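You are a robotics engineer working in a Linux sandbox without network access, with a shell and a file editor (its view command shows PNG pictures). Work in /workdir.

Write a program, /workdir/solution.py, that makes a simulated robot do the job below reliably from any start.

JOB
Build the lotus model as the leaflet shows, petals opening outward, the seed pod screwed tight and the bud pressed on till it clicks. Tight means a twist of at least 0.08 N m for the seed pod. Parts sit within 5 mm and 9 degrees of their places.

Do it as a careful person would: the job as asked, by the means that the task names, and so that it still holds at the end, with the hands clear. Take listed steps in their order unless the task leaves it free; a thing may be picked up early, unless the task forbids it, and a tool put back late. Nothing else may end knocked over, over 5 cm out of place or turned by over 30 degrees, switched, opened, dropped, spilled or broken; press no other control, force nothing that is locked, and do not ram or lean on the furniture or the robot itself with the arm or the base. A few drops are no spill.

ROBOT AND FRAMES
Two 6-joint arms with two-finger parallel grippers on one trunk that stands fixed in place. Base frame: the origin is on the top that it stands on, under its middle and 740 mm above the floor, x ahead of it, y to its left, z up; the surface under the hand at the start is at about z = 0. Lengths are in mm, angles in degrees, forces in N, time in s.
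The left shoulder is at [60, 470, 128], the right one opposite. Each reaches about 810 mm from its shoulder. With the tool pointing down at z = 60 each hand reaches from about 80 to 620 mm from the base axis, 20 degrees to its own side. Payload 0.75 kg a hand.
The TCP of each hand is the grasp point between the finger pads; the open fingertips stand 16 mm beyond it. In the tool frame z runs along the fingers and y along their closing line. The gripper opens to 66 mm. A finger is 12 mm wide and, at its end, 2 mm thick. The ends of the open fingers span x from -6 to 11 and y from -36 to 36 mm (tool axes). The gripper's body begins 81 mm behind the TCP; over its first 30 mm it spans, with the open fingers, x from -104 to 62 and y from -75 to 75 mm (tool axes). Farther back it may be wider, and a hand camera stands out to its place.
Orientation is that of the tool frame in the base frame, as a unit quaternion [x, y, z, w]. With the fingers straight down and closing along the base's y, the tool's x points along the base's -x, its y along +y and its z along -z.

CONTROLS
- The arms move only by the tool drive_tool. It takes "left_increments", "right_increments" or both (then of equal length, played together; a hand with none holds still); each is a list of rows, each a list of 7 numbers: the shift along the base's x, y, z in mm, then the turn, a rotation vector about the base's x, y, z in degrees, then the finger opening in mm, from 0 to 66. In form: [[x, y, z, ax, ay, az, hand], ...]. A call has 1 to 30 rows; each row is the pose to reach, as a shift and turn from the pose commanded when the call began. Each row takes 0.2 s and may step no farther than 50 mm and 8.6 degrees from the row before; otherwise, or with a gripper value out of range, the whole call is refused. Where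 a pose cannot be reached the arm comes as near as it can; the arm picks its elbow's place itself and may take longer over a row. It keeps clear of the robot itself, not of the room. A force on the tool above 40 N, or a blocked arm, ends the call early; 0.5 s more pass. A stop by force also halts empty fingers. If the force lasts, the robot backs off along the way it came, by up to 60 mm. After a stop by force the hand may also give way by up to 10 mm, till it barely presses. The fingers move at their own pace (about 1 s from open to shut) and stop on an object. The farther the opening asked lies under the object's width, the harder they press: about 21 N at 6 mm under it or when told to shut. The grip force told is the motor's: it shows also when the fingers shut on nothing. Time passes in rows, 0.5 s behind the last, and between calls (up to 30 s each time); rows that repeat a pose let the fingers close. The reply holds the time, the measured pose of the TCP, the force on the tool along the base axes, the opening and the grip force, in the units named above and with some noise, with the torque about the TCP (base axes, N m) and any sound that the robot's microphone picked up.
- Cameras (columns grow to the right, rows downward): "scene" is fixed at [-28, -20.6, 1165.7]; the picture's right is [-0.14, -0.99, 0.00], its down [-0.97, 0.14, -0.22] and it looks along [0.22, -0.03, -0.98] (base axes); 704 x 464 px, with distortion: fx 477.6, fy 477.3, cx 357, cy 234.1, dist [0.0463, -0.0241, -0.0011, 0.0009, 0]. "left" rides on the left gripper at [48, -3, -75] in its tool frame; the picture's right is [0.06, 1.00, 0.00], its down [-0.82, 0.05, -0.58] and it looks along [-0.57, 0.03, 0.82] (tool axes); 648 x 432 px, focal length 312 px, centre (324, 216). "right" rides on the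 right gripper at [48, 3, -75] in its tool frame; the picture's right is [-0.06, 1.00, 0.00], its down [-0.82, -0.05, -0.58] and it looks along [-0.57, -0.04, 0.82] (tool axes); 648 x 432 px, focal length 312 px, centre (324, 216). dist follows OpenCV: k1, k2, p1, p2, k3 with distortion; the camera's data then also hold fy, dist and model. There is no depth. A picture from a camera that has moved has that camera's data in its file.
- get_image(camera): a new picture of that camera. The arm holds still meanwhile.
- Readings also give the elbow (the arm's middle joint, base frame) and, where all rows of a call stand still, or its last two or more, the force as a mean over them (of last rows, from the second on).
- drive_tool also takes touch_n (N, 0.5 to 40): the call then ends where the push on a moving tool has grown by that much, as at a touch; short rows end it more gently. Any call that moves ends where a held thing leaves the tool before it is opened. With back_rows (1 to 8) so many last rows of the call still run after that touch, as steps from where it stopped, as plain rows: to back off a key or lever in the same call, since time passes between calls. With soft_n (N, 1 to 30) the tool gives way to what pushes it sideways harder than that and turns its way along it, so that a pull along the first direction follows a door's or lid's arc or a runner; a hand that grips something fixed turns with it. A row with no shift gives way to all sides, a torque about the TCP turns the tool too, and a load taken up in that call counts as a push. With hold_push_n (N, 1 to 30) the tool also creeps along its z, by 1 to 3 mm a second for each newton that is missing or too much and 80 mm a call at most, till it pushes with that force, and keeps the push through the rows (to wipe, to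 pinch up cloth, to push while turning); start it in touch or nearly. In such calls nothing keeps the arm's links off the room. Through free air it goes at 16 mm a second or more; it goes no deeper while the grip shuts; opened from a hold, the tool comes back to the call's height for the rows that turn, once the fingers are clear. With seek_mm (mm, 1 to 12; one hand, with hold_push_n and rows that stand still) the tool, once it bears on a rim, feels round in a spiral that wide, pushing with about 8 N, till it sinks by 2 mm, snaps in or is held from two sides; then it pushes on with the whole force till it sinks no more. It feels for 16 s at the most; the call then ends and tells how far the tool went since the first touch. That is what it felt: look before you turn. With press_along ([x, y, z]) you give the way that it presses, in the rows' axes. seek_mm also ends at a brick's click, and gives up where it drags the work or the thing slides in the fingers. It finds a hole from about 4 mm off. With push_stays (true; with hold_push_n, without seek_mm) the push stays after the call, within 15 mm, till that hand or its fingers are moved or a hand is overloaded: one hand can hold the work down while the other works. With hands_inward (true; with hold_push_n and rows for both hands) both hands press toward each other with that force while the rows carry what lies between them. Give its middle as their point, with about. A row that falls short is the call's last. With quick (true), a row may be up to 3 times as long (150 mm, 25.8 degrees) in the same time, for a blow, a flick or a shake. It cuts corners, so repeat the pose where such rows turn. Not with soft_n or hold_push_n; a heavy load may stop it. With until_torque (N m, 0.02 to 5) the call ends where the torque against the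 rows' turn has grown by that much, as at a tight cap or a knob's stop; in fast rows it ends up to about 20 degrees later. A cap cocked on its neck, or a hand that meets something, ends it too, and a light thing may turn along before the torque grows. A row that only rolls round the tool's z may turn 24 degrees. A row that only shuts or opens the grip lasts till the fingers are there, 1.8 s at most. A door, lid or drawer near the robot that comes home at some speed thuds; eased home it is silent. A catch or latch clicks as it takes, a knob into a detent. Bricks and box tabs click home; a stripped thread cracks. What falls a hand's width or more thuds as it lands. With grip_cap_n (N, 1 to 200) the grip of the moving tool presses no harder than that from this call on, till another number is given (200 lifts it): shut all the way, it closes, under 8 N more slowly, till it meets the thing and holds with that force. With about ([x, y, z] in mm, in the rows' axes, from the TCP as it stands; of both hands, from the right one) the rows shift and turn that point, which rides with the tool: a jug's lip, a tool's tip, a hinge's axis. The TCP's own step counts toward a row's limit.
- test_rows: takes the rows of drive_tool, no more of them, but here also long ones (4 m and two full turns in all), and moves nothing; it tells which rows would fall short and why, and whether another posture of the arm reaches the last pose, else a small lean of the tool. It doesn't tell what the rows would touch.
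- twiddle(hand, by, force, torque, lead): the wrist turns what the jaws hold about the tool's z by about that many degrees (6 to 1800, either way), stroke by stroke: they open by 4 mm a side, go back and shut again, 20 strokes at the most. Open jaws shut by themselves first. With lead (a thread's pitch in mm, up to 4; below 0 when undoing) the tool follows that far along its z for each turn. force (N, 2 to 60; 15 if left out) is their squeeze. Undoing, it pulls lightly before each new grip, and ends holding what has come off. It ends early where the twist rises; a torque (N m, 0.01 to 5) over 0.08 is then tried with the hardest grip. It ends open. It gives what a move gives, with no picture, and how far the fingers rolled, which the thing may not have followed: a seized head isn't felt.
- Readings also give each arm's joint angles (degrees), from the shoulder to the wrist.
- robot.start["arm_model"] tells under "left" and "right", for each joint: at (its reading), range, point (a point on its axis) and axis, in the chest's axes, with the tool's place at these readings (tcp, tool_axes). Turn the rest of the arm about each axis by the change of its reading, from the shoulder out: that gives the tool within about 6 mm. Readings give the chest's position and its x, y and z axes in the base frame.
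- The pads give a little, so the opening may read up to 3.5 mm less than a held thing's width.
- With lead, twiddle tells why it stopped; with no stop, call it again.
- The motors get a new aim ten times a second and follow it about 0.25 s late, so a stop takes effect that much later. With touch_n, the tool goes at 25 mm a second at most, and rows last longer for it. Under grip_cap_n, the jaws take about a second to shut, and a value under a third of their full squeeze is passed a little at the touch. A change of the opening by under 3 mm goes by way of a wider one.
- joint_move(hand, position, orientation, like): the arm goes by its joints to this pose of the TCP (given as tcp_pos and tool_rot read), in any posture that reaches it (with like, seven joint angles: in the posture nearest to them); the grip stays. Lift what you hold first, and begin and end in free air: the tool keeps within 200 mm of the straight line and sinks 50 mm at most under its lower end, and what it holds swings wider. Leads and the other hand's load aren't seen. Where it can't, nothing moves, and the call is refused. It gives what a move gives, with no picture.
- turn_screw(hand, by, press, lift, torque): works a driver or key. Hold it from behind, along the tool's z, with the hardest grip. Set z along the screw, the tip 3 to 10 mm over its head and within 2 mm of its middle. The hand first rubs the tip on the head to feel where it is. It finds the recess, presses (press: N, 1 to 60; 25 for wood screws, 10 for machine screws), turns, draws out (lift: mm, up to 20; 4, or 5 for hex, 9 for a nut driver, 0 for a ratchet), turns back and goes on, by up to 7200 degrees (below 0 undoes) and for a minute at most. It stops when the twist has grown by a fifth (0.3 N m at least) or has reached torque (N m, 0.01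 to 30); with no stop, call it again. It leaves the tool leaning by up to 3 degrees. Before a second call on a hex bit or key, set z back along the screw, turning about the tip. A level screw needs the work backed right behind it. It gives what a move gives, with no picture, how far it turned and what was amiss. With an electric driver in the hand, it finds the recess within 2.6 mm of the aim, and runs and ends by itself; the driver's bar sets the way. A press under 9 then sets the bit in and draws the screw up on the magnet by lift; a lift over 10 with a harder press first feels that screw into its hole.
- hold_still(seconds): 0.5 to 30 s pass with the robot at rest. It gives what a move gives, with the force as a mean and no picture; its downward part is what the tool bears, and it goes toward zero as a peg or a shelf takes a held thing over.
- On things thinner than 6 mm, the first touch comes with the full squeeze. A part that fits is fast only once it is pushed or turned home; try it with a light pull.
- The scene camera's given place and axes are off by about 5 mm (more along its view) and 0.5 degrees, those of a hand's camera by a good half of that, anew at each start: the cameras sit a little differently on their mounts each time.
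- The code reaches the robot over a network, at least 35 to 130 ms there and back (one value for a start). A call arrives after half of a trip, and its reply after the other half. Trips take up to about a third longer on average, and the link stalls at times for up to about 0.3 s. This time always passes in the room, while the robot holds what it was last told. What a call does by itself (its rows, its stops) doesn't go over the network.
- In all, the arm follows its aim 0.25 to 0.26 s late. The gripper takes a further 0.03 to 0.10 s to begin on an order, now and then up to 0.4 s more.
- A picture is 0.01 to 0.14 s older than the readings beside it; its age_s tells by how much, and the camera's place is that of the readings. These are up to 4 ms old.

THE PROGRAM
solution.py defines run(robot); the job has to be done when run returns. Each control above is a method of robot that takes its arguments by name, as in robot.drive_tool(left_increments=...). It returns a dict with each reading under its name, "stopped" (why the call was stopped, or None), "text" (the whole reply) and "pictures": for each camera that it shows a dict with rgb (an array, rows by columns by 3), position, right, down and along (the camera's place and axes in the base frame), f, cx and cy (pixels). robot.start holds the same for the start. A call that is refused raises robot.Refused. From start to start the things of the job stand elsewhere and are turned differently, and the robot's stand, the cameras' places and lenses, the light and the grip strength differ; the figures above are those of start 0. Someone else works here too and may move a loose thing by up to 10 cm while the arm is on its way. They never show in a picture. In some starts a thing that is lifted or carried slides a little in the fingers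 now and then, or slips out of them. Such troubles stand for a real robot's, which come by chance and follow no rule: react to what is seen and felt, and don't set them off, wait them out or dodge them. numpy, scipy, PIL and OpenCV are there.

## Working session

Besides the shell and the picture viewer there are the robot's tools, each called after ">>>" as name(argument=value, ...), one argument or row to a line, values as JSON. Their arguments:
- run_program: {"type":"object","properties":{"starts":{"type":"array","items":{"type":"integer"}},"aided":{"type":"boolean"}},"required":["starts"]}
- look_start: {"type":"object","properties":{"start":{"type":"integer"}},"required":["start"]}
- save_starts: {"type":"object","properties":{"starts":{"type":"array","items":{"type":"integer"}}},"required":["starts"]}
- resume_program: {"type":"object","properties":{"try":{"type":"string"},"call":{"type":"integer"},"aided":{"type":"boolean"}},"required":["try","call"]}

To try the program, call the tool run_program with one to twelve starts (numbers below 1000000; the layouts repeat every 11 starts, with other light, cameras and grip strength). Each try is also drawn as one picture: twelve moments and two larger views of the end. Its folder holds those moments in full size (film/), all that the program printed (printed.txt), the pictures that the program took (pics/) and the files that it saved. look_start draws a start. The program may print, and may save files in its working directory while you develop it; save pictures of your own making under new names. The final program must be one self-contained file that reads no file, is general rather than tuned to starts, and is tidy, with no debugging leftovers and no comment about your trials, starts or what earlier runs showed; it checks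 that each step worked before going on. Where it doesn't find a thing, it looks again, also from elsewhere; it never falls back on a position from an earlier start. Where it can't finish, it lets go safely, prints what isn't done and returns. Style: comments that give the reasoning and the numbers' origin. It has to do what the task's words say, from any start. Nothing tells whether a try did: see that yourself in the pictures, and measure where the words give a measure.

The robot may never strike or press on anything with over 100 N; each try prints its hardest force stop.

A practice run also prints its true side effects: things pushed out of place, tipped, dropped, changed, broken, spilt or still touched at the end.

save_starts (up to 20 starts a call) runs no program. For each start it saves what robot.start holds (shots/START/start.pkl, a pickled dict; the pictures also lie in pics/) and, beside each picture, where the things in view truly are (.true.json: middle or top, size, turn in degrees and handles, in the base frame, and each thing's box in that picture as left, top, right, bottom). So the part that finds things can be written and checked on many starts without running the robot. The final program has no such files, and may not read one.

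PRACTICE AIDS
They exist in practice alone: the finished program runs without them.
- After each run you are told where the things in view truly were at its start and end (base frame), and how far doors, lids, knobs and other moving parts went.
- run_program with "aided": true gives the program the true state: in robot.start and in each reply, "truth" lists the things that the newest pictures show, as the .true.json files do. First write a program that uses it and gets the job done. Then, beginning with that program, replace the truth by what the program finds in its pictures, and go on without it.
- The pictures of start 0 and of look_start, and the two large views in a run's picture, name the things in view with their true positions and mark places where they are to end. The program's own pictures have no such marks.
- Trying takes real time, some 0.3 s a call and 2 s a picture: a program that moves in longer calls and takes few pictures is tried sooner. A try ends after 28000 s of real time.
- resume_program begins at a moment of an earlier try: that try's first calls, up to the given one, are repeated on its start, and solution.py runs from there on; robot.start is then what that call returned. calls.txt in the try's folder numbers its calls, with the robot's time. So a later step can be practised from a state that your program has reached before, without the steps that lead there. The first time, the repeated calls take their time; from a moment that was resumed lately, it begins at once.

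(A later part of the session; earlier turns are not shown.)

```bash
cd /workdir && cat src/40_shape.py src/45_parts.py src/50_seeing.py
```

```text
# ---------------------------------------------------------------- shapes and their outlines

def lathe(profile, sides=32, at=(0, 0), squash=1.0):
    """Rings of a turned piece, from its (radius, height) profile, bottom first."""
    radius, height = np.array(profile, float).T
    around = np.arange(sides) * 2 * math.pi / sides
    return np.stack([at[0] + np.outer(radius, np.cos(around)), at[1] + squash * np.outer(radius, np.sin(around)),
                     np.outer(height, np.ones(sides))], -1)


def prism(levels):
    """Rings of a piece whose cuts are rectangles, given as (z, x from, x to, y from, y to), bottom first."""
    rings = np.array([[(x1, y0, z), (x1, y1, z), (x0, y1, z), (x0, y0, z)] for z, x0, x1, y0, y1 in levels], float)
    return capped(rings)


def capped(rings):
    return np.concatenate([rings[:1] * 0 + rings[0].mean(0), rings, rings[-1:] * 0 + rings[-1].mean(0)])


class Shape:
    """A part's surface as stacks of rings, with the outlines of its holes as marks."""

    def __init__(self, pieces, marks=(), back=None):
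        self.pieces, self.marks = pieces, [np.asarray(mark, float) for mark in marks]
        corners, ends, sides, first = [], [], [], 0
        for rings in pieces:
            after = np.roll(rings, -1, 1)
            corners.append(np.stack([rings[:-1], after[:-1], after[1:], rings[1:]], 2).reshape(-1, 4, 3))
            face = first + np.arange(len(corners[-1])).reshape(len(rings) - 1, -1)
            first += face.size
            ends += [np.stack([rings[1:-1], after[1:-1]], 2), np.stack([rings[:-1], rings[1:]], 2)]
            sides += [np.stack([face[:-1], face[1:]], 2), np.stack([np.roll(face, 1, 1), face], 2)]
        self.corners = np.concatenate(corners)
        self.middles = self.corners.mean(1)
        self.normals = unit(np.cross(self.corners[:, 2] - self.corners[:, 0], self.corners[:, 3] - self.corners[:, 1]))
        self.ends = np.concatenate([part.reshape(-1, 2, 3) for part in ends])
        self.sides = np.concatenate([part.reshape(-1, 2) for part in sides])
        self.bisectors = unit(self.normals[self.sides].sum(1))
        self.sharp = np.einsum("ni,ni->n", *self.normals[self.sides.T]) < 0.5
        # On a thin part the edges of the back face hardly show beside the rim, so they are left out.
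        area = np.linalg.norm(np.cross(*(self.corners[:, 2:] - self.corners[:, :2]).transpose(1, 0, 2)), axis=1)
        self.sides = np.take_along_axis(self.sides, np.argsort(area[self.sides], 1), 1)
        self.faint = self.sharp & (self.normals[self.sides[:, 1]] @ (np.zeros(3) if back is None else back) > 0.3)
        self.centre = (self.corners.min((0, 1)) + self.corners.max((0, 1))) / 2
        self.half = self.corners.max((0, 1)) - self.centre
        self.radius = np.linalg.norm(self.corners - self.centre, axis=2).max()

    def facing(self, eye):
        return np.einsum("ni,ni->n", self.normals, eye - self.middles) > 0

    def hides(self, eye, points):
        """Which of the points lie behind this shape, seen from the eye (all in the shape's frame)."""
        quads = self.corners[self.facing(eye)] - eye
        rays, hidden = (points - eye).astype(np.float32), np.zeros(len(points), bool)
        for a, b, c in ((quads[:, 0], quads[:, 1], quads[:, 2]), (quads[:, 0], quads[:, 2], quads[:, 3])):
            walls = np.stack([np.cross(b, a), np.cross(c, b), np.cross(a, c)]).astype(np.float32)
            volume = np.einsum("ni,ni->n", walls[0], c)
            share = rays @ walls.transpose(0, 2, 1)
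            hidden |= ((share.min(0) >= 0) & (share.sum(0) > volume) & (volume > 1e-3)).any(1)
        return hidden

    def outline(self, eye, spacing):
        """Points on the lines that show from the eye, each with the direction that leads off the part.

        Their kind is 0 for the contour, 1 for a sharp edge within it and 2 for the rim of a hole.
        """
        front = self.facing(eye)[self.sides]
        chosen = ((front[:, 0] != front[:, 1]) | (self.sharp & front[:, 0])) & ~(self.faint & front[:, 0])
        ends, outward, kind = [self.ends[chosen]], [self.bisectors[chosen]], [front[chosen].all(1).astype(int)]
        for mark in self.marks:
            if unit(eye - mark[0])[2] > 0.25:
                ends.append(np.stack([mark, np.roll(mark, -1, 0)], 1))
                outward.append(mark.mean(0) - ends[-1].mean(1))
                kind.append(np.full(len(mark), 2))
        ends, outward, kind = np.concatenate(ends), np.concatenate(outward), np.concatenate(kind)
        across = np.cross(ends[:, 1] - ends[:, 0], unit(ends.mean(1) - eye))
        length = np.linalg.norm(across, axis=1)
        along = np.cumsum(length)
        stops = np.arange(spacing / 2, along[-1], spacing)
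        edge = np.searchsorted(along, stops)
        share = ((along[edge] - stops) / length[edge])[:, None]
        points = ends[edge, 0] * share + ends[edge, 1] * (1 - share)
        across = unit(across[edge])
        across *= np.sign(np.einsum("ni,ni->n", across, outward[edge]))[:, None]
        shown = ~self.hides(eye, points + 0.35 * across + 1.5 * unit(eye - points))
        return points[shown], across[shown], kind[edge][shown]

    def probes(self):
        """Some thirty points spread over the surface."""
        points = self.skin(self.radius / 6)[0]
        return points[::max(1, len(points) // 30)]

    def tree(self):
        return cKDTree(self.skin(max(2.0, self.radius / 45))[0])

    @functools.lru_cache(None)
    def skin(self, spacing):
        """Points all over the surface, about that far apart, and their normals."""
        points, normals = [], []
        for quad, normal in zip(self.corners, self.normals):
            a, b = (np.linspace(0, 1, 2 + int(max(norm(quad[i] - quad[j]), norm(quad[k] - quad[m])) * 2 / spacing))
                    for i, j, k, m in ((0, 1, 2, 3), (0, 3, 1, 2)))
            a, b = a[:, None, None], b[None, :, None]
            points.append(((quad[0] * (1 - a) + quad[1] * a) * (1 - b) + (quad[3] * (1 - a) + quad[2] * a) * b).reshape(-1, 3))
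            normals.append(np.tile(normal, (len(points[-1]), 1)))
        points, normals = np.concatenate(points), np.concatenate(normals)
        kept = np.unique(np.round(points / spacing), axis=0, return_index=True)[1]
        return points[kept], normals[kept]


# ---------------------------------------------------------------- the parts
# All sizes are measured on the parts in close pictures.  A part's origin is the middle of its foot,
# and its z points up when it sits in the model.

def circle(at, radius, sides, z):
    return lathe([(radius, z)], sides, at)[0]


def block(x, y, deep, wide, bottom, top):
    return prism([(z, x - deep / 2, x + deep / 2, y - wide / 2, y + wide / 2) for z in (bottom, top)])


def slot_frame(radius, angle):
    return turned(Z, angle) @ pose((radius, 0, HUB_TOP))


BASE_TOP = 26.0
HOLES = {"stem": (-30.0, 12.0), "leaf": (33.8, -45.8), "stalk": (79.0, 24.0)}
HUB_TOP, POST_TOP, STUD_TOP, STALK_SHOULDER, STALK_TOP = 93.6, 107.7, 115.6, 135.0, 143.0
SLOTS = {"large": [slot_frame(27.53, 30 + 60 * k) for k in range(6)],
         "small": [slot_frame(17.82, 60 * k) for k in range(6)]}
SLOT_MOUTH = np.array([(2.72, -5.22, 0), (2.72, 5.22, 0), (-2.72, 5.22, 0), (-2.72, -5.22, 0)])


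class Blade:
    """A petal: a cupped blade on a flat tab.  The blade leans toward +x, its hollow side facing -x."""
    STATIONS = np.array([0, .1, .2, .3, .4, .5, .6, .7, .8, .88, .95, 1])
    THICK, TAB_THICK, TAB_WIDE = 2.4, 3.4, 8.85

    def __init__(self, tab, knee, length, lean, cup, half_widths):
        self.tab, self.cup, self.half_widths = tab, cup, half_widths
        self.share = np.linspace(0, 1, 101)
        self.lean = np.polyval(lean, self.share - 0.5) * RAD
        steps = np.stack([np.sin(self.lean), 0 * self.lean, np.cos(self.lean)], 1) * length / 100
        self.spine = [knee[0], 0, knee[1]] + np.cumsum(steps, 0) - steps

    def cut(self, share, across):
        """Points of the hollow face at this share of the length (across: -1 to 1), and its normal there."""
        k = int(round(share * 100))
        normal = np.array([-math.cos(self.lean[k]), 0, math.sin(self.lean[k])])
        y = np.asarray(across, float) * np.interp(share, self.STATIONS, self.half_widths)
        return self.spine[k] + np.outer(y, Y) + np.outer(np.polyval(self.cup, share - 0.5) * y ** 2, normal), normal

    def shape(self):
        cuts = [self.cut(share, np.linspace(-1, 1, 7)) for share in self.STATIONS]
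        rings = np.array([np.vstack([face - normal * self.THICK, face[::-1]]) for face, normal in cuts])
        tab = [(z, -self.TAB_THICK / 2, self.TAB_THICK / 2, -self.TAB_WIDE / 2, self.TAB_WIDE / 2) for z in (0, self.tab)]
        return Shape([prism(tab), capped(rings)], back=X)


BLADES = {"large": Blade(16.5, (-1.26, 16.1), 78.2, (-11.7, -33.8, 54.5), (0.0021, 0.0142),
                         (4.8, 10.35, 15.5, 20.1, 23.5, 25.25, 24.95, 22.35, 17.6, 12.2, 6.2, 0.3)),
          "small": Blade(16.5, (-0.96, 15.8), 65.3, (-9.9, -30.1, 25.9), (0.0013, 0.0145),
                         (5.3, 8.35, 11.3, 13.9, 15.8, 16.65, 16.3, 14.55, 11.45, 7.95, 4.1, 0.3))}

SHAPES = {
    "base": Shape([lathe([(0, 0), (100, 0), (100, 23.6), (97.6, BASE_TOP), (0, BASE_TOP)], 64, squash=0.76)],
                  [circle(HOLES["stem"], 9.76, 6, BASE_TOP), circle(HOLES["leaf"], 5.5, 16, BASE_TOP),
                   circle(HOLES["stalk"], 6.7, 16, BASE_TOP)]),
    "leaf": Shape([lathe([(0, 0), (3.9, 0), (3.9, 43), (44.4, 49.2), (44.4, 50.9), (8.66, 46.5), (8.66, 58.1),
                          (7.5, 61.6), (4.3, 65.1), (0, 66.2)], 40)], back=-Z),
    "stem": Shape([lathe([(0, 0), (7.9, 0), (7.9, 21.8), (0, 21.8)], 6),
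                   lathe([(6.2, 21.8), (6.2, 79.6), (29.3, 79.6), (32.9, 83.2), (32.9, 92.7), (31.9, HUB_TOP), (7.9, HUB_TOP),
                          (7.9, 106.7), (6.9, POST_TOP), (2.75, POST_TOP), (2.75, 114.8), (1.9, STUD_TOP), (0, STUD_TOP)], 40)],
                  [apply(slot, SLOT_MOUTH) for slots in SLOTS.values() for slot in slots]),
    "ring": Shape([lathe([(8.4, 0), (12.2, 0), (12.2, 12.3), (17.8, 23.7), (15.8, 23.7), (11.7, 14.3), (8.4, 14.3), (8.4, 0)], 24)]),
    "pod": Shape([lathe([(0, 0), (9.65, 0), (9.65, 8), (15.85, 20.8), (15.85, 30.6), (14.75, 31.7), (0, 31.7)], 24)]),
    "stalk": Shape([lathe([(0, 0), (4.9, 0), (4.9, STALK_SHOULDER), (2.95, STALK_SHOULDER), (2.95, 142), (1.95, STALK_TOP),
                           (0, STALK_TOP)], 16)]),
    "bud": Shape([lathe([(0, 0), (8.45, 0), (8.45, 9.1), (14, 15.1), (16.6, 25.5), (16.5, 32), (14.6, 38.1), (12.5, 44.1),
                         (8.7, 50.1), (5.1, 55.1), (0, 60.4)], 24)]),
    "large": BLADES["large"].shape(), "small": BLADES["small"].shape(),
    # The trays carry two slotted rails and blocks with a hole; the leaflet leans back by 30 degrees.
    "left tray": Shape([block(0, 0, 220, 300, 0, 8), block(-85, 41.5, 24, 188, 8, 24), block(15, 41.5, 24, 188, 8, 24),
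                        block(60.5, -112, 32, 32, 8, 30)]),
    "right tray": Shape([block(0, 0, 220, 300, 0, 8), block(-70, -55, 24, 156, 8, 24), block(15, -55, 24, 156, 8, 24),
                         block(62, 98, 32, 32, 8, 30), block(88, -20, 32, 32, 8, 30)]),
    "leaflet": Shape([prism([(0, 0, 190, -210, 210), (267, 154, 157, -210, 210)])]),
    # The robot's own fixed parts: an arm's foot, and the pole of the scene camera.
    "foot": Shape([lathe([(0, 0), (112, 0), (112, 22), (74, 22), (74, 75), (52, 78), (52, 135), (0, 135)], 16)]),
    "pole": Shape([lathe([(0, 0), (58, 0), (58, 25), (32, 45), (32, 700), (0, 700)], 12)])}


NAMES = {"base": "base", "leaf": "leaf", "stem": "flower stem", "ring": "stamen ring", "pod": "seed pod", "large": "large petal",
         "small": "small petal", "stalk": "bud stalk", "bud": "bud"}
FINGERTIPS = np.array([3.0, 0, 12])        # the middle of the patch that holds, in the tool frame


def finger_cut(z):
    """A finger's cut at this height in the tool frame: x from, x to, how far its pad falls back, its thickness."""
    back = 16 - z
    return -2 - 0.32 * back, 8.2 + 0.28 * back, 0.09 * back, np.interp(back, (0, 24, 46, 68, 82), (1.7, 10, 17.5, 21, 24))


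@functools.lru_cache(None)
def fingers(opening):
    """The two fingers in the tool frame: they taper to 10 x 1.7 mm, and their pads toe in by 5 degrees."""
    cuts = [(z, *finger_cut(z)) for z in (-66, -52, -30, -8, 16)]
    rings = prism([(z, low, high, opening / 2 + pad, opening / 2 + pad + thick) for z, low, high, pad, thick in cuts])
    return Shape([rings, (rings * [1, -1, 1])[:, ::-1]])


# ---------------------------------------------------------------- colours and edges

def table_colour(views):
    """The table's colour to this camera.  It is the commonest greyish one, and serves as its white."""
    pixels = np.concatenate([view.rgb[5:130:5, ::5].reshape(-1, 3) for view in views]).astype(float)
    red, green, blue = np.log(pixels + 5).T
    greyish = (abs(red - green + 0.06) < 0.17) & (abs(blue - green) < 0.2) & (abs(pixels.max(1) - 142) < 98)
    return np.median(pixels[greyish], axis=0)


def view_white(view):
    """The table's colour in this picture: the exposure changes from one picture to the next."""
    if view.white is None:
        red, green, blue = np.log(view.rgb[::6, ::6].reshape(-1, 3) / view.arm.white + 0.05).T
        table = (abs(red - green) < 0.05) & (abs(blue - green) < 0.05) & (green > -0.7)
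        level = np.percentile(green[table], 60) if table.sum() > 200 else 0.05
        view.white = (view.arm.white * (math.exp(level) - 0.05)).astype(np.float32)
    return view.white


def colours(view, rgb, names):
    """How much these pixels look like each named colour, from 0 to 1.

    The measures are logarithms of ratios to the table's colour, which shade changes little.  Each ramp
    runs between what the table or the wood shows and what the parts show.
    """
    red, green, blue = np.moveaxis(np.log(rgb / view_white(view) + np.float32(0.05)), -1, 0)
    warm, cold = red - green, blue - green
    rules = {
        "petal": lambda: ramp(warm + cold + 0.3 * np.minimum(red, blue), 0.08, 0.17) * ramp(cold, -0.2, -0.1),
        "cream": lambda: ramp(blue, -0.1, 0.15) * ramp(warm, -0.03, 0.04),
        "pale": lambda: ramp(warm, 0, 0.06) * ramp(cold, -0.36, -0.26) * ramp(green, -1.7, -1.3),
        "green": lambda: ramp(warm + cold, -0.25, -0.5) * ramp(warm, 0.02, -0.1) * ramp(cold, -0.05, -0.2),
        "yellow": lambda: ramp(warm + cold, -0.2, -0.4) * ramp(warm, -0.1, -0.02) * ramp(cold, -0.35, -0.6),
        "blue": lambda: ramp(cold - warm, 0.08, 0.25),
        "wood": lambda: ramp(warm - cold, 0.15, 0.3) * ramp(abs(warm + cold + 0.1), 0.45, 0.25),
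        "dark": lambda: ramp(green, -0.6, -0.8) * ramp(abs(warm - cold), 0.25, 0.15) * ramp(warm + cold, -0.4, -0.2)}
    return [rules[name]() for name in names]


PAINT = {"base": ["blue"], "leaf": ["green"], "stem": ["green"], "stalk": ["green"], "ring": ["yellow"],
         "pod": ["yellow"], "bud": ["petal", "green", "yellow"], "large": ["petal"], "small": ["petal"],
         "left tray": ["wood"], "right tray": ["wood"], "leaflet": ["cream", "petal"]}


class Thing:
    """A part or a fixture.  Its pose is given in the frame of its holder: an arm, another part or none."""

    def __init__(self, kind, where, holder=None):
        self.kind, self.shape, self.pose, self.holder = kind, SHAPES[kind], where, holder
        self.support, self.seen = 0.0, 0       # how well the latest pictures bore it out, and how much they showed
        self.grasp = None                      # how a hand holds it
        self.seat = None                       # where it belongs on its carrier, once it is mounted

    @property
    def middle(self):
        return apply(self.place(), self.shape.centre)

    def place(self, view=None):
        """Its pose in the base frame, now or when the picture was taken."""
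        return self.pose if self.holder is None else self.holder.place(view) @ self.pose

    def carriers(self):
        """Itself and whatever it moves with."""
        if isinstance(self.holder, Thing):
            return [self] + self.holder.carriers()
        return [self, self.holder] if self.holder else [self]

    def pass_to(self, holder):
        where = self.place()
        self.pose, self.holder, self.seat = where if holder is None else inverse(holder.place()) @ where, holder, None

    def pivot(self):
        """The point about which it is apt to turn, in its holder's frame: the fingertips, its seat or its middle."""
        if isinstance(self.holder, Arm):
            return FINGERTIPS
        return apply(self.pose, self.shape.centre) if self.seat is None else self.seat[:3, 3] + Z * 8


def blockers(view, things):
    """Shapes, with their poses, that may hide something in this picture."""
    hands = [(fingers(round(opening)), view.tools[arm]) for arm, (_, opening) in view.hands.items()]
    return hands + [(thing.shape, thing.place(view)) for thing in things]


def unhidden(eye, points, shapes):
    shown = np.ones(len(points), bool)
    rays = unit(points - eye)
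    for shape, where in shapes:
        middle = apply(where, shape.centre) - eye
        near = shown & (middle @ middle - np.maximum(rays @ middle, 0) ** 2 < shape.radius ** 2)
        if near.any():
            back = inverse(where)
            shown[near] = ~shape.hides(apply(back, eye), apply(back, points[near]))
    return shown


class Edges:
    """The likeliest edges in a picture near a thing's outline, three for each point of it."""

    def __init__(self, view, thing, where, shapes, reach):
        kind, shape = thing.kind, thing.shape
        scale = view.f / norm(apply(where, shape.centre) - view.eye)
        points, across, sort = shape.outline(apply(inverse(where), view.eye), max(3.0 / scale, shape.radius / 28))
        points, across = apply(where, points), across @ where[:3, :3].T
        kept = view.frames(points)
        nearer = points + 2 * unit(view.eye - points)
        margin = across * 2 / scale                # an edge right beside a blocker can't be told from the blocker's
        kept[kept] = unhidden(view.eye, np.vstack([(nearer + margin)[kept], (nearer - margin)[kept]]), shapes).reshape(2, -1).all(0)
        self.points, self.across, self.sort = points[kept], across[kept], sort[kept]
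        self.count = int(kept.sum())
        if not self.count:
            return
        pixels = view.project(self.points)
        along = unit(view.project(self.points + 0.1 * np.cross(self.across, unit(self.points - view.eye))) - pixels)
        normal = along[:, ::-1] * [1, -1]
        self.scale = ((view.project(self.points + 0.1 * self.across) - pixels) * normal).sum(1) / 0.1
        normal *= np.sign(self.scale)[:, None]
        self.scale = np.abs(self.scale)
        self.reach = max(2.0, reach * float(np.median(self.scale)))
        step = max(0.5, self.reach / 12)
        steps = np.arange(-round(self.reach / step) - 6, round(self.reach / step) + 7) * step
        line = pixels[:, None] + steps[:, None] * normal[:, None]
        rgb = sum(view.sample(line + k * along[:, None]).astype(np.float32) for k in (-1, 0, 1)) / 3
        own = np.minimum(np.sum(colours(view, rgb, PAINT[kind]), axis=0), 1)
        if kind in BLADES:                  # a petal fades to cream toward its tab
            pale = apply(inverse(where), self.points)[:, 2] < 26
            own[pale] = np.maximum(own[pale], colours(view, rgb[pale], ["cream"])[0])
            if thing.holder:                # its shaded side is greyish: too common a colour to search by, but fit to follow
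                own = np.maximum(own, 0.7 * colours(view, rgb, ["pale"])[0])
        rgb /= view_white(view)
        shades = np.dstack([rgb.mean(2), rgb[..., 0] - rgb[..., 1], rgb[..., 2] - rgb[..., 1]])
        slope = (2 * (shades[:, 6:-4] - shades[:, 4:-6]) + 1.5 * (shades[:, 7:-3] - shades[:, 3:-7])) / (10 * step)
        steep = np.linalg.norm(slope, axis=2)
        before, here, after = steep[:, :-2], steep[:, 1:-1], steep[:, 2:]
        inside, outside = (own[:, :-12] + own[:, 2:-10]) / 2, (own[:, 10:-2] + own[:, 12:]) / 2
        # Off a contour the part's colour ends; into a hole it gets darker.
        fitting = np.choose(self.sort[:, None], [(0.1 + 0.9 * inside) * (1 - (0.8 if reach > 2 else 0.5) * outside), 0.1 + 0.4 * inside,
                                                 np.where(slope[:, 1:-1, 0] < 0, 1.0, 0.25)])
        weight = ((here > before) & (here >= after)) * fitting * here ** 2 / (here ** 2 + (0.02 / step) ** 2)
        offset = steps[6:-6] + step * 0.5 * (before - after) / np.minimum(before - 2 * here + after, -1e-6)
        best = np.argsort(-weight, axis=1)[:, :3]
        self.weights, self.offsets = np.take_along_axis(weight, best, 1), np.take_along_axis(offset, best, 1)

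    def nearest(self, moved, spread):
        """For an outline that has moved so far (px): where each point's edge lies, and how sure that is."""
        chance = self.weights * np.exp(-0.5 * ((self.offsets - moved[:, None]) / spread) ** 2)
        total = chance.sum(1)
        return (chance * self.offsets).sum(1) / (total + 1e-9), total / (total + 0.1)

    def borne_out(self, moved):
        """For each point of the contour and the holes, how well an edge meets it, from 0 to 1."""
        spread = np.maximum(0.45 + 0.1 * self.scale[:, None], 0.22 * self.reach)
        met = np.minimum(self.weights / 0.35, 1) * np.exp(-0.5 * ((self.offsets - moved[:, None]) / spread) ** 2)
        return met.max(1)[self.sort != 1]


COARSE, FINE = (9, 6, 4, 2.5, 1.5, 1), (2.5, 1.5, 1, 0.6)      # mm searched to each side, round by round


def fit(spreads, views, others, rounds=FINE, riders=(), loose=()):
    """Moves things till their outlines, and those of the `riders` on them, lie on the edges in the pictures.

    `spreads` gives, per thing, how far its pose may be off, or off its seat: x, y, z in mm, and turns in degrees
    about its pivot.  Each camera may be a little off too, those in `loose` by more.  Sets each thing's `support`,
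    the share of its contour that the pictures bear out, and `seen`, the count of contour points in view.
    """
    things = list(spreads)
    drawn, size = things + [rider for rider in riders if rider not in things], 6 * len(things)
    firsts = [thing.pose if thing.seat is None else thing.seat for thing in things]
    pivots = [thing.pivot() for thing in things]
    prior = 1 / np.concatenate([spreads[thing] for thing in things]
                               + [[2.0 if view in loose else 0.25] * 3 for view in views]) ** 2
    so_far = np.concatenate([twist_between(pose(pivot), thing.pose @ inverse(first) @ pose(pivot))
                             for thing, first, pivot in zip(things, firsts, pivots)] + [view.shift for view in views])
    for reach in rounds:
        found, shifts = [], so_far[size:].reshape(-1, 3)
        for k, view in enumerate(views):
            for thing in drawn:
                stands = view.arm not in thing.carriers()           # else it keeps its place before this camera
                shapes = blockers(view, [other for other in dict.fromkeys([*others, *drawn]) if other is not thing])
                edges = Edges(view, thing, shifted(thing.place(view), stands * shifts[k]), shapes, reach)
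                if not edges.count:
                    continue
                effect = np.zeros((edges.count, len(prior)))
                effect[:, size + 3 * k:size + 3 * k + 3] = stands * edges.across
                for i, mover in enumerate(things):
                    if mover in thing.carriers():
                        frame = mover.holder.place(view) if mover.holder else np.eye(4)
                        axes, lever = frame[:3, :3], edges.points - apply(frame, pivots[i] + so_far[6 * i:6 * i + 3])
                        effect[:, 6 * i:6 * i + 6] = np.c_[edges.across @ axes, np.cross(lever, edges.across) @ axes * RAD]
                found.append((thing, edges, effect * edges.scale[:, None]))
        step = np.zeros(len(prior))
        for narrowing in (0.6, 0.45, 0.35, 0.28):
            normal, target = np.diag(prior), -prior * so_far
            for _, edges, effect in found:
                spread = edges.reach * narrowing
                offset, sure = edges.nearest(effect @ step, spread)
                weighted = effect.T * sure / (0.5 + spread ** 2) / max(1, reach)       # far edges err together
                normal, target = normal + weighted @ effect, target + weighted @ offset
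            step = np.linalg.solve(normal, target)
        so_far = so_far + step
        for i, thing in enumerate(things):
            thing.pose = turned_about(firsts[i], pivots[i], so_far[6 * i:6 * i + 6])
    for view, shift in zip(views, so_far[size:].reshape(-1, 3)):
        view.shift = shift * (view in loose)
    for thing in drawn:
        borne = np.concatenate([edges.borne_out(effect @ step) for owner, edges, effect in found if owner is thing] + [[]])
        thing.seen, thing.support = len(borne), float(borne.sum() / max(len(borne), 40))
    DEBUG_FIT(things, views, normal, shifts)


def best_views(views, thing, others, count):
    """The pictures that show the most of a thing."""
    def worth(view):
        points = apply(thing.place(view), thing.shape.probes)
        points = points[view.frames(points)]
        if len(points) < 3:
            return 0
        points += (view.eye - points) * 0.01
        return unhidden(view.eye, points, blockers(view, [other for other in others if other is not thing])).sum() ** 2 / norm(points.mean(0) - view.eye) ** 1.5
    worths = np.array([worth(view) for view in views])
    return [views[k] for k in np.argsort(-worths)[:count] if worths[k] > 0.12 * worths.max()]
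```

```bash
cd /workdir && cat src/55_finding.py src/60_room.py
```

```text
# ---------------------------------------------------------------- finding things

CELL = 4.0
VOTERS = ("petal", "green", "yellow", "blue", "wood")
# Tilts about its own y in which a part comes to rest: standing, lying or upside down.
RESTS = {"base": (0,), "leaf": (0, 48, 159), "stem": (0, 72, 146), "stalk": (0, 90), "ring": (0, 30, 60, 180),
         "pod": (0, 73, 180), "bud": (0, 65, 90), "large": (42, 22, 60, 0), "small": (67, 48, 86, 0),
         "left tray": (0,), "right tray": (0,)}
YAWS = {"base": range(0, 360, 10), "left tray": (0,), "right tray": (0,)}


class Votes:
    """For each cell of a box, the share of the pictures that show each colour in its direction."""

    def __init__(self, views, low, high, known):
        self.low = np.array(low, float)
        size = np.ceil((high - self.low) / CELL).astype(int) + 1
        sums = np.zeros((size[2], size[1], size[0], len(VOTERS) + 1), np.float32)
        for view in views:
            *shares, dark = colours(view, cv2.pyrDown(view.rgb), VOTERS + ("dark",))
            clear = (1 - dark) * self.uncovered(view, known)
            layers = np.dstack([share * clear for share in shares] + [clear]).astype(np.float32)
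            lens = np.array([[view.f / 2, 0, view.centre[0] / 2], [0, view.f / 2, view.centre[1] / 2], [0, 0, 1]])
            lens = lens @ view.camera[:3, :3].T
            for k in range(size[2]):
                flat_map = lens @ np.c_[X * CELL, Y * CELL, self.low + Z * k * CELL - view.eye]
                ahead = np.add.outer(flat_map[2, 1] * np.arange(size[1]), flat_map[2, 0] * np.arange(size[0])) + flat_map[2, 2]
                near = ((ahead > 40) * (250 / np.maximum(ahead, 200)) ** 2).astype(np.float32)      # near pictures count more
                sums[k] += near[..., None] * cv2.warpPerspective(layers, flat_map, (size[0], size[1]),
                                                                 flags=cv2.INTER_LINEAR | cv2.WARP_INVERSE_MAP)
        self.shares = (sums[..., :-1] / (sums[..., -1:] + 0.3)).transpose(3, 2, 1, 0)

    @staticmethod
    def uncovered(view, known):
        """Where the picture, at half its size, shows neither the fingers nor a part already found."""
        mask = np.ones(((view.rgb.shape[0] + 1) // 2, (view.rgb.shape[1] + 1) // 2), np.uint8)
        for shape, where in blockers(view, [thing for thing in known if "tray" not in thing.kind]):
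            corners = apply(where, shape.corners)
            corners = corners[((corners - view.eye) @ view.camera[:3, 2]).min(1) > 5]
            for quad in np.clip(view.project(corners) / 2, -9999, 9999).round().astype(np.int32):
                cv2.fillConvexPoly(mask, quad, 0)
        return cv2.erode(mask, np.ones((3, 3), np.uint8))

    def of(self, kind):
        return np.minimum(sum(self.shares[VOTERS.index(name)] for name in PAINT[kind]), 1)

    def cells(self, points):
        return tuple(np.clip(np.rint((points[..., k] - self.low[k]) / CELL).astype(int), 0, self.shares.shape[k + 1] - 1)
                     for k in range(3))

    def erase(self, thing):
        """Takes back the votes that a part accounts for: its own cells and the blur above and below them."""
        mask = np.zeros(self.shares.shape[1:], bool)
        mask[self.cells(apply(thing.pose, thing.shape.skin(3)[0]))] = True
        mask = ndimage.maximum_filter(mask, (3, 3, 11))
        for name in PAINT[thing.kind]:
            self.shares[VOTERS.index(name)][mask] = 0


@functools.lru_cache(None)
def stencils(kind, tilt):
    """For a part resting at this tilt, at each yaw: its pose, points on it and points round it, about its middle."""
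    shape, rot = SHAPES[kind], spin(Y * tilt)
    points, normals = shape.skin(max(3.0, shape.radius / 12))
    on = (points - shape.centre) @ rot.T
    lift = -on[:, 2].min() * Z
    ways = np.array([flat(angle) for angle in range(0, 360, 12)])
    around = on[(on @ ways.T).argmax(0)] + 9 * ways
    on = on[(normals @ rot[2] > -0.2) & (~shape.hides(rot[2] * 900, points + 2 * rot[2]) | (kind == "stalk"))]
    on = on[np.linspace(0, len(on) - 1, 60).astype(int)]
    yaws = YAWS.get(kind, (0,) if tilt in (0, 180) and kind not in BLADES else range(0, 360, 15))
    turns = [spin(Z * yaw) for yaw in yaws]
    return (np.array([pose(lift - turn @ rot @ shape.centre, turn @ rot) for turn in turns]),
            np.array([on @ turn.T + lift for turn in turns]), np.array([around @ turn.T + lift for turn in turns]))


def guesses(votes, kind, spot):
    """For each way to rest, the poses near a spot in which the part best fills its colour's votes, with scores."""
    share, wide, chosen = votes.of(kind), min(SHAPES[kind].radius / 2.5, 28), []
    for tilt in RESTS[kind]:
        frames, on, around = stencils(kind, tilt)
        places = np.tile(np.r_[spot[:2], 4], (len(frames), 1))
        for step in (wide, wide, wide / 2.2, wide / 5):
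            tried = places[:, None] + [(x * step, y * step, z) for x in (-1, 0, 1) for y in (-1, 0, 1) for z in (-4, 4)]
            tried[..., 2] = np.clip(tried[..., 2], 0, 26)
            values = (share[votes.cells(tried[:, :, None] + on[:, None])].mean(2)
                      - 0.7 * share[votes.cells(tried[:, :, None] + around[:, None])].mean(2))
            places, scores = tried[np.arange(len(frames)), values.argmax(1)], values.max(1)
        opposite = np.where(frames[:, :2, 1] @ frames[scores.argmax(), :2, 1] < -0.5, scores, -1)
        for k in {scores.argmax(), opposite.argmax() if opposite.max() > 0 else scores.argmax()}:
            chosen.append((scores[k] + 0.04 * (tilt == RESTS[kind][0]), kind, shifted(frames[k], places[k])))
    return sorted(chosen, key=lambda guess: -guess[0])[:6]


def credit(thing):
    """How far to believe a fitted pose: its support, less for sinking into the table."""
    return thing.support - 0.03 * max(0, -3 - apply(thing.pose, thing.shape.corners)[..., 2].min())


def contest(options, views, known):
    """Fits rival poses round by round, each time dropping the worse ones; returns the winner."""
    widest = (20, 14) if "tray" in options[0].kind else ()
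    for rounds, count, kept in ((widest + COARSE[:2], 3, 7), (COARSE[2:4], 4, 3), (FINE, 7, 1)):
        shown = best_views(views, options[0], known, count)
        for thing in options:
            level = thing.kind == "base" or "tray" in thing.kind
            fit({thing: [15, 15, 3, 1, 1, 15] if level else [10, 10, 6, 12, 12, 20]}, shown, known, rounds)
        options = sorted(options, key=lambda thing: -credit(thing))[:kept]
        DEBUG_FIND('    options', *['%s %.2f' % (thing.kind, credit(thing)) for thing in options])
        options = [thing for thing in options if credit(thing) >= credit(options[0]) - 0.2]
    return options[0]


def identify(votes, kinds, spot, views, known):
    """The part that the pictures best bear out at a spot, or None."""
    options = sorted((guess for kind in kinds for guess in guesses(votes, kind, spot)), key=lambda guess: -guess[0])
    if options[0][0] < 0.25:
        return None
    best = contest([Thing(kind, where) for score, kind, where in options if score > 0.6 * options[0][0]], views, known)
    best = settle_doubts(best, views, known)
    return best if credit(best) > 0.42 else None


def settle_doubts(thing, views, known):
    """Tries the poses that only details tell from this one: the base's ends, the stem's slots, a petal's faces."""
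    changes = {"base": [turned(Z, 180)], "stem": [turned(Z, 20), turned(Z, 40)],
               "stalk": [pose(Z * -8), pose(Z * 8)]}.get(thing.kind, [])
    if "tray" in thing.kind and thing.support < 0.55:
        changes = [pose(flat(angle) * 24) for angle in range(0, 360, 60)]
    if thing.kind in BLADES:
        spine = BLADES[thing.kind].spine
        along, middle = unit(spine[-1] - spine[10]), spine[50] * 0.4 + (spine[0] + spine[-1]) * 0.3
        changes = [pose(middle) @ turned(along, 180) @ pose(-middle)]
        if thing.support < 0.75:
            changes += [pose(along * 10), pose(along * -10), pose(middle) @ turned(np.cross(along, Y), 180) @ pose(-middle)]
    return contest([thing] + [Thing(thing.kind, thing.pose @ change) for change in changes], views, known) if changes else thing


def search(wanted, views, known, low, high):
    """Looks within a box for the wanted kinds (a list, with repeats); returns the things found."""
    votes, wanted, found = Votes(views, low, high, known), list(wanted), []
    for colour in ("wood", "blue", "green", "yellow", "petal"):
        kinds = lambda: {kind for kind in wanted if PAINT[kind][0] == colour}
        if not kinds():
            continue
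        blur = min(SHAPES[kind].radius if kind != "stalk" else 10 for kind in kinds()) / 3.5 / CELL
        tall = 8 if colour != "green" else None
        strength = ndimage.gaussian_filter(votes.shares[VOTERS.index(colour)][..., :tall], (blur, blur, 1.5))
        heat = strength.max(2)
        peaks = np.argwhere((heat == ndimage.maximum_filter(heat, 2 * round(2 * blur) + 3)) & (heat > 0.25))
        for cell in sorted(peaks, key=lambda cell: -heat[tuple(cell)])[:len(wanted) + 8]:
            spot = votes.low + np.r_[cell, strength[tuple(cell)].argmax()] * CELL
            if kinds() and votes.shares[VOTERS.index(colour)][votes.cells(spot)] > 0.1:
                DEBUG_FIND('  spot', colour, spot, heat[tuple(cell)])
                thing = identify(votes, kinds(), spot, views, known + found)
                if thing and not any(other.kind == thing.kind and norm(other.middle - thing.middle) < 15 for other in known + found):
                    found.append(thing)
                    wanted.remove(thing.kind)
                    votes.erase(thing)
    return found


def find_leaflet(points, views):
    """Most of the raised features lie on the leaflet's print, which leans back by 30 degrees."""
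    points = points[points[:, 2] > 35]
    best = np.zeros(0, bool)
    for yaw in np.arange(-30, 30, 0.5):
        depth = points @ flat(yaw) - points[:, 2] * math.tan(30 * RAD)
        on = abs(depth - np.median(depth)) < 3
        if on.sum() > best.sum():
            best, turn, foot = on, yaw, np.median(depth)
    if best.sum() < 40:
        raise Failed("the leaflet was not found")
    side = np.percentile(points[best] @ flat(turn + 90), [1, 99]).mean()
    leaflet = Thing("leaflet", turned(Z, turn) @ pose((foot, side, 0)))
    fit({leaflet: [1, 15, 1, 0.2, 0.2, 0.5]}, best_views(views, leaflet, [], 8), [], (16, 12) + COARSE[:4])
    return leaflet


# ---------------------------------------------------------------- keeping clear

def beads(start, end, radius, count):
    return [(*point, radius) for point in np.linspace(start, end, count)]


@functools.lru_cache(None)
def hand_balls(opening):
    """Balls (x, y, z, radius) in the tool frame that fill the fingers and the hand's body."""
    balls = []
    for z in (15, 12, 8, 3, -3, -11, -21, -34, -50, -66):
        low, high, pad, thick = finger_cut(z)
        radius = max(1.2, 0.55 * thick)
        for side in (-1, 1):
            y = side * (opening / 2 + pad + thick / 2)
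            balls += beads((low + 0.8 * radius, y, z), (high - 0.8 * radius, y, z), radius, 4 if z > 10 else 3)
    for x in (-17, 13):                                              # the rail that the fingers run on
        balls += beads((x, -60, -98), (x, 60, -98), 22, 5)
    for z in (-102, -132):                                           # the motor, on the side away from the camera
        balls += beads((-86, 0, z), (-40, 0, z), 26, 3)
    balls += [(50, 0, -80, 16), (42, 0, -104, 20)]                   # the camera
    balls += beads((0, 0, -135), (0, 0, -200), 38, 3)
    return np.array(balls, float)


def arm_balls(arm, joints):
    """Balls along the upper arm and forearm, for joint angles of shape (n, 6)."""
    _, axes, points = chain(arm.shoulder, joints + arm.offsets)
    shoulder, elbow, wrist = points[:, 1], points[:, 2], points[:, 4]
    ahead = np.cross(axes[:, 1], unit(elbow - shoulder))
    bend = elbow - CRANK * unit(ahead + unit(elbow - shoulder) * CRANK / UPPER)
    upper = np.linspace(shoulder, bend, 7, axis=1)[:, 2:]
    lower = np.linspace(elbow, wrist, 8, axis=1)
    return np.concatenate([upper, lower], 1), np.r_[[42] * 4, 48, 52, 45, 42, 42, 40, 40, 40, 42]


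@functools.lru_cache(None)
def part_balls(kind):
    points = SHAPES[kind].skin(6.0)[0]
    return np.c_[points[::max(1, len(points) // 90)], np.full(len(points), 1.5)[::max(1, len(points) // 90)]]


def posed(tools, balls):
    """The balls' centres for each of the poses."""
    return np.einsum("nij,mj->nmi", tools[:, :3, :3], balls[:, :3]) + tools[:, None, :3, 3]


def gaps_to(shape, where, centres, radii, care):
    """How far each ball stays from a shape, up to `care`."""
    local = apply(inverse(where), centres)
    gaps = np.linalg.norm(np.maximum(abs(local - shape.centre) - shape.half, 0), axis=-1) - radii
    near = gaps < care
    gaps[near] = shape.tree.query(local[near], distance_upper_bound=care + 55)[0] - np.broadcast_to(radii, near.shape)[near]
    return np.minimum(gaps, care)


CAMERA, GAZE = np.array([48.0, 0, -75]), spin(Y * -18) @ Z      # in the tool frame; the gaze passes the fingertips


def looking_at(spot, distance, pitches):
    """Tool poses all round a spot in which the camera sees it from that far."""
    return np.array([hand_pose(spot, yaw, pitch) @ pose(-CAMERA - GAZE * distance) for yaw in range(0, 360, 15) for pitch in pitches])


class Room:
    """Everything that the arms must keep clear of, and ways round it."""
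    CARE = 22.0                     # clearances beyond this are all the same
    GRAZE = 2.5                     # the fingertips may graze what a petal lies on: its rim is only 3 to 11 mm up

    def __init__(self, link):
        self.link, self.arms = link, link.arms
        self.things = [Thing("pole", pose())] + [Thing("foot", pose(arm.shoulder * [1, 1, 0] - 4 * X)) for arm in self.arms]
        self.table, self.right_wall, self.back_wall = 0.0, -640.0, 700.0
        self.chance = np.random.default_rng(0)
        self.mishaps = []           # tool poses in which a grasp has failed

    def the(self, kind):
        return next((thing for thing in self.things if thing.kind == kind), None)

    def gaps(self, centres, radii, skip=()):
        """The least clearance of each set of balls from the table, the walls and the things that no hand holds."""
        gaps = np.min([centres[..., 2] - self.table + self.GRAZE, centres[..., 1] - self.right_wall, self.back_wall - centres[..., 0]], axis=0)
        least = np.minimum((gaps - radii).min(1), self.CARE)
        low, high = (centres - radii[:, None]).min(1), (centres + radii[:, None]).max(1)
        for thing in self.things:
            if thing not in skip and isinstance(thing.carriers()[-1], Thing):
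                where = shifted(thing.place(), -Z * self.GRAZE * ("tray" in thing.kind))
                middle, half = apply(where, thing.shape.centre), abs(where[:3, :3]) @ thing.shape.half + self.CARE
                near = np.all((low < middle + half) & (high > middle - half), axis=1) & (least > -2)
                if near.any():
                    least[near] = np.minimum(least[near], gaps_to(thing.shape, where, centres[near], radii, self.CARE).min(1))
        return least

    def body(self, arm, joints, opening, load=None):
        """Centres and radii of the balls of the hand, its load (kind and pose in the tool frame) and the arm."""
        balls = hand_balls(round(opening))
        if load:
            held = part_balls(load[0])
            balls = np.vstack([np.c_[apply(load[1], held[:, :3]), held[:, 3]], balls])
        links, radii = arm_balls(arm, joints)
        return np.concatenate([posed(arm.tool_at(joints), balls), links], 1), np.r_[balls[:, 3], radii]

    def held_by(self, arm):
        return next((thing for thing in self.things if thing.holder is arm), None)

    def load(self, arm):
        thing = self.held_by(arm)
        return (thing.kind, thing.pose) if thing else None

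    def clearance(self, arm, joints, opening, load=None, skip=(), other=None):
        """The clearance at each of these joint angles; from the `other` arm too, as it now stands."""
        centres, radii = self.body(arm, np.reshape(joints, (-1, 6)), opening, load)
        least = self.gaps(centres, radii, skip)
        # The hand can fold back against its own upper arm, whose five balls come thirteenth from last.
        apart = np.linalg.norm(centres[:, -40:-13, None] - centres[:, None, -13:-8], axis=3) - radii[-40:-13, None] - radii[-13:-8]
        least = np.minimum(least, apart.min((1, 2)))
        if other:
            theirs, sizes = self.body(other, other.joints[None], other.opening, self.load(other))
            if np.linalg.norm(centres[:, ::4, None] - theirs[0, ::4], axis=3).min() < 220:
                least = np.minimum(least, [(cdist(own, theirs[0]) - radii[:, None] - sizes).min() for own in centres])
        return least

    def partner(self, arm):
        return self.arms[1 - self.arms.index(arm)]

    def route(self, arm, goal):
        """Joint angles by way of which the arm gets to the goal with room to spare (a lazy roadmap)."""
        start = arm.joints
        if not within_range(goal, give=4):
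            raise Failed("the %s arm can't reach that far" % arm.name)
        state = (max(arm.opening, arm.gap), self.load(arm), (), self.partner(arm))
        nodes = [start, goal]
        ends = self.clearance(arm, nodes, *state)
        for joints, way in itertools.product(nodes[:2], (Z * 45, Z * 110, Z * 190, Z * 70 - flat(start[0]) * 70, Z * 70 - flat(goal[0]) * 70)):
            nodes.append(arm.joints_for(shifted(arm.tool_at(joints), way)))
        nodes += [np.r_[a[0], lean, bend, b[3], 80, b[5]] for a in nodes[:2] for b in nodes[:2] for lean, bend in ((-15, 90), (-35, 120))]
        for spare in (16, 16, 10, 6):
            nodes[2:] = [node for node in nodes[2:] if within_range(node)]
            points = np.array(nodes)
            points = points[np.r_[True, True, self.clearance(arm, points[2:], *state) > spare]]
            costs = np.linalg.norm((points[:, None] - points) * [1, 1, 1, 0.5, 0.6, 0.4], axis=2) + 8
            checked = set()
            for _ in range(60):
                lengths, before = dijkstra(costs, indices=1, return_predecessors=True)
                if not np.isfinite(lengths[0]):
                    break
                order = [0]
                while order[-1] != 1:
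                    order.append(before[order[-1]])
                for i, j in zip(order, order[1:]):
                    if (i, j) not in checked:
                        along = np.linspace(points[i], points[j], 3 + int(costs[i, j] / 2))
                        tcps = arm.tool_at(np.vstack([along, start, goal]))[:, :3, 3]
                        # At its ends the way may be as tight as they are, and widens from there.
                        allowed = np.minimum(spare, (ends - 0.7 + 0.12 * cdist(tcps[:-2], tcps[-2:])).min(1))
                        if np.any(self.clearance(arm, along, *state) < allowed):
                            costs[i, j] = costs[j, i] = 0
                            break
                        checked.add((i, j))
                else:
                    return list(points[order[1:]])
            share = self.chance.random((25, 1))
            nodes += list(start * share + goal * (1 - share) + [0, -15, 0, 0, 0, 0] + self.chance.normal(size=(25, 6)) * [15, 18, 22, 30, 25, 40])
        raise Failed("no free way for the %s arm" % arm.name)

    def travel(self, arm, goal, rest=0):
        """Goes to these joint angles, slowing at each corner."""
        corners, rows = [arm.joints] + self.route(arm, goal), []
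        for start, end in zip(corners, corners[1:]):
            if abs(end - start).max() > 0.05:
                rows += arm.paced([end], start=start)
        aims = arm.aims_along(rows or [goal])
        self.link.drive({arm: aims + aims[-1:] * rest})

    def park(self, arm):
        home = arm.joints_for(mirrored(arm, *HOME))
        if abs(arm.joints - home)[:3].max() > 8:
            self.travel(arm, home)

    def postures(self, arm, tools, opening, load=None, skip=(), margin=1.5):
        """For each tool pose a cost for strain and tight room; it is infinite where the pose can't be."""
        joints = arm.joints_for(np.asarray(tools))
        costs = strain(joints)
        able = np.isfinite(costs)
        if able.any():
            room = self.clearance(arm, joints[able], opening, load, skip)
            costs[able] += np.where(room > margin, 4 * ramp(room, margin + 6, margin) ** 2, np.inf)
        return costs

    def way_out(self, arm, joints, opening, length, skip=(), margin=1.0):
        """A clear straight move of the open hand away from these joint angles, back along the fingers or upward."""
        tool = arm.tool_at(joints)
        inward = unit((arm.shoulder - tool[:3, 3]) * [1, 1, 0])
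        for way in (-tool[:3, 2], unit(Z - tool[:3, 2]), Z, unit(Z - tool[:3, 2] + 0.5 * inward), unit(inward * 0.5 - tool[:3, 2])):
            path = arm.line(joints, shifted(tool, way * length))
            if path and self.clearance(arm, path, opening, skip=skip).min() > margin:
                return path
        return None

    def lookout(self, arm, points, busy, face=None):
        """Joint angles from which this hand watches the other at work, or None.

        The other arm goes through the joint angles `busy`.  The best place shows the most of the points, crosswise
        to the working hand's own camera, and looks squarely on the `face` (a normal) of a flat part.
        """
        other, spot = self.partner(arm), points.mean(0)
        tools = np.concatenate([looking_at(spot, distance, (-5, 10, 25, 40, 55)) for distance in (175, 215, 270)])
        costs, joints, eyes = self.postures(arm, tools, 66, margin=14) / 3, arm.joints_for(tools), posed(tools, CAMERA[None])[:, 0]
        theirs, sizes = self.body(other, np.array(busy), 44)
        sights, own = unit(spot - eyes), unit(spot - apply(other.tool_at(busy[0]), CAMERA))
        costs += np.linalg.norm(eyes - spot, axis=1) / 60 + 4 * (sights @ own) ** 2 + self.chance.random(len(costs))
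        if face is not None:
            costs += 6 * ramp(abs(sights @ face), 0.8, 0.2)
        shapes, best = [(thing.shape, thing.place()) for thing in self.things if thing.holder is not other], (np.inf, None)
        for k in np.argsort(costs):
            if costs[k] >= best[0]:
                break
            centres, radii = self.body(arm, joints[k:k + 1], 66)
            if min((cdist(centres[0], each) - radii[:, None] - sizes).min() for each in theirs) > 22:
                aside = np.linalg.norm(np.cross(unit(points - eyes[k])[:, None], theirs[0] - eyes[k]), axis=2)
                shown = unhidden(eyes[k], points + 2 * unit(eyes[k] - points), shapes) & (aside > sizes).all(1)
                best = min(best, (costs[k] + 8 * (1 - shown.mean()), joints[k]), key=lambda option: option[0])
        return best[1]

    def viewpoints(self, arm, spot, distance, count):
        """Joint angles from which the hand's camera sees a spot from different sides, in the order of its roll."""
        tools = looking_at(spot, distance, (-5, 10, 25))
        costs, chosen = self.postures(arm, tools, 66, margin=15), []
        ways = tools[:, :3, :3] @ GAZE
        while len(chosen) < count and np.isfinite(costs).any():
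            apart = cdist(ways, ways[chosen]).min(1) if chosen else np.linalg.norm(ways[:, :2], axis=1)
            chosen.append(np.argmin(costs - 8 * apart))
            costs[chosen[-1]] = np.inf
        found = sorted(arm.joints_for(tools[chosen]), key=lambda joints: joints[5])
        return found[::-1] if arm.joints[5] > 0 else found
```

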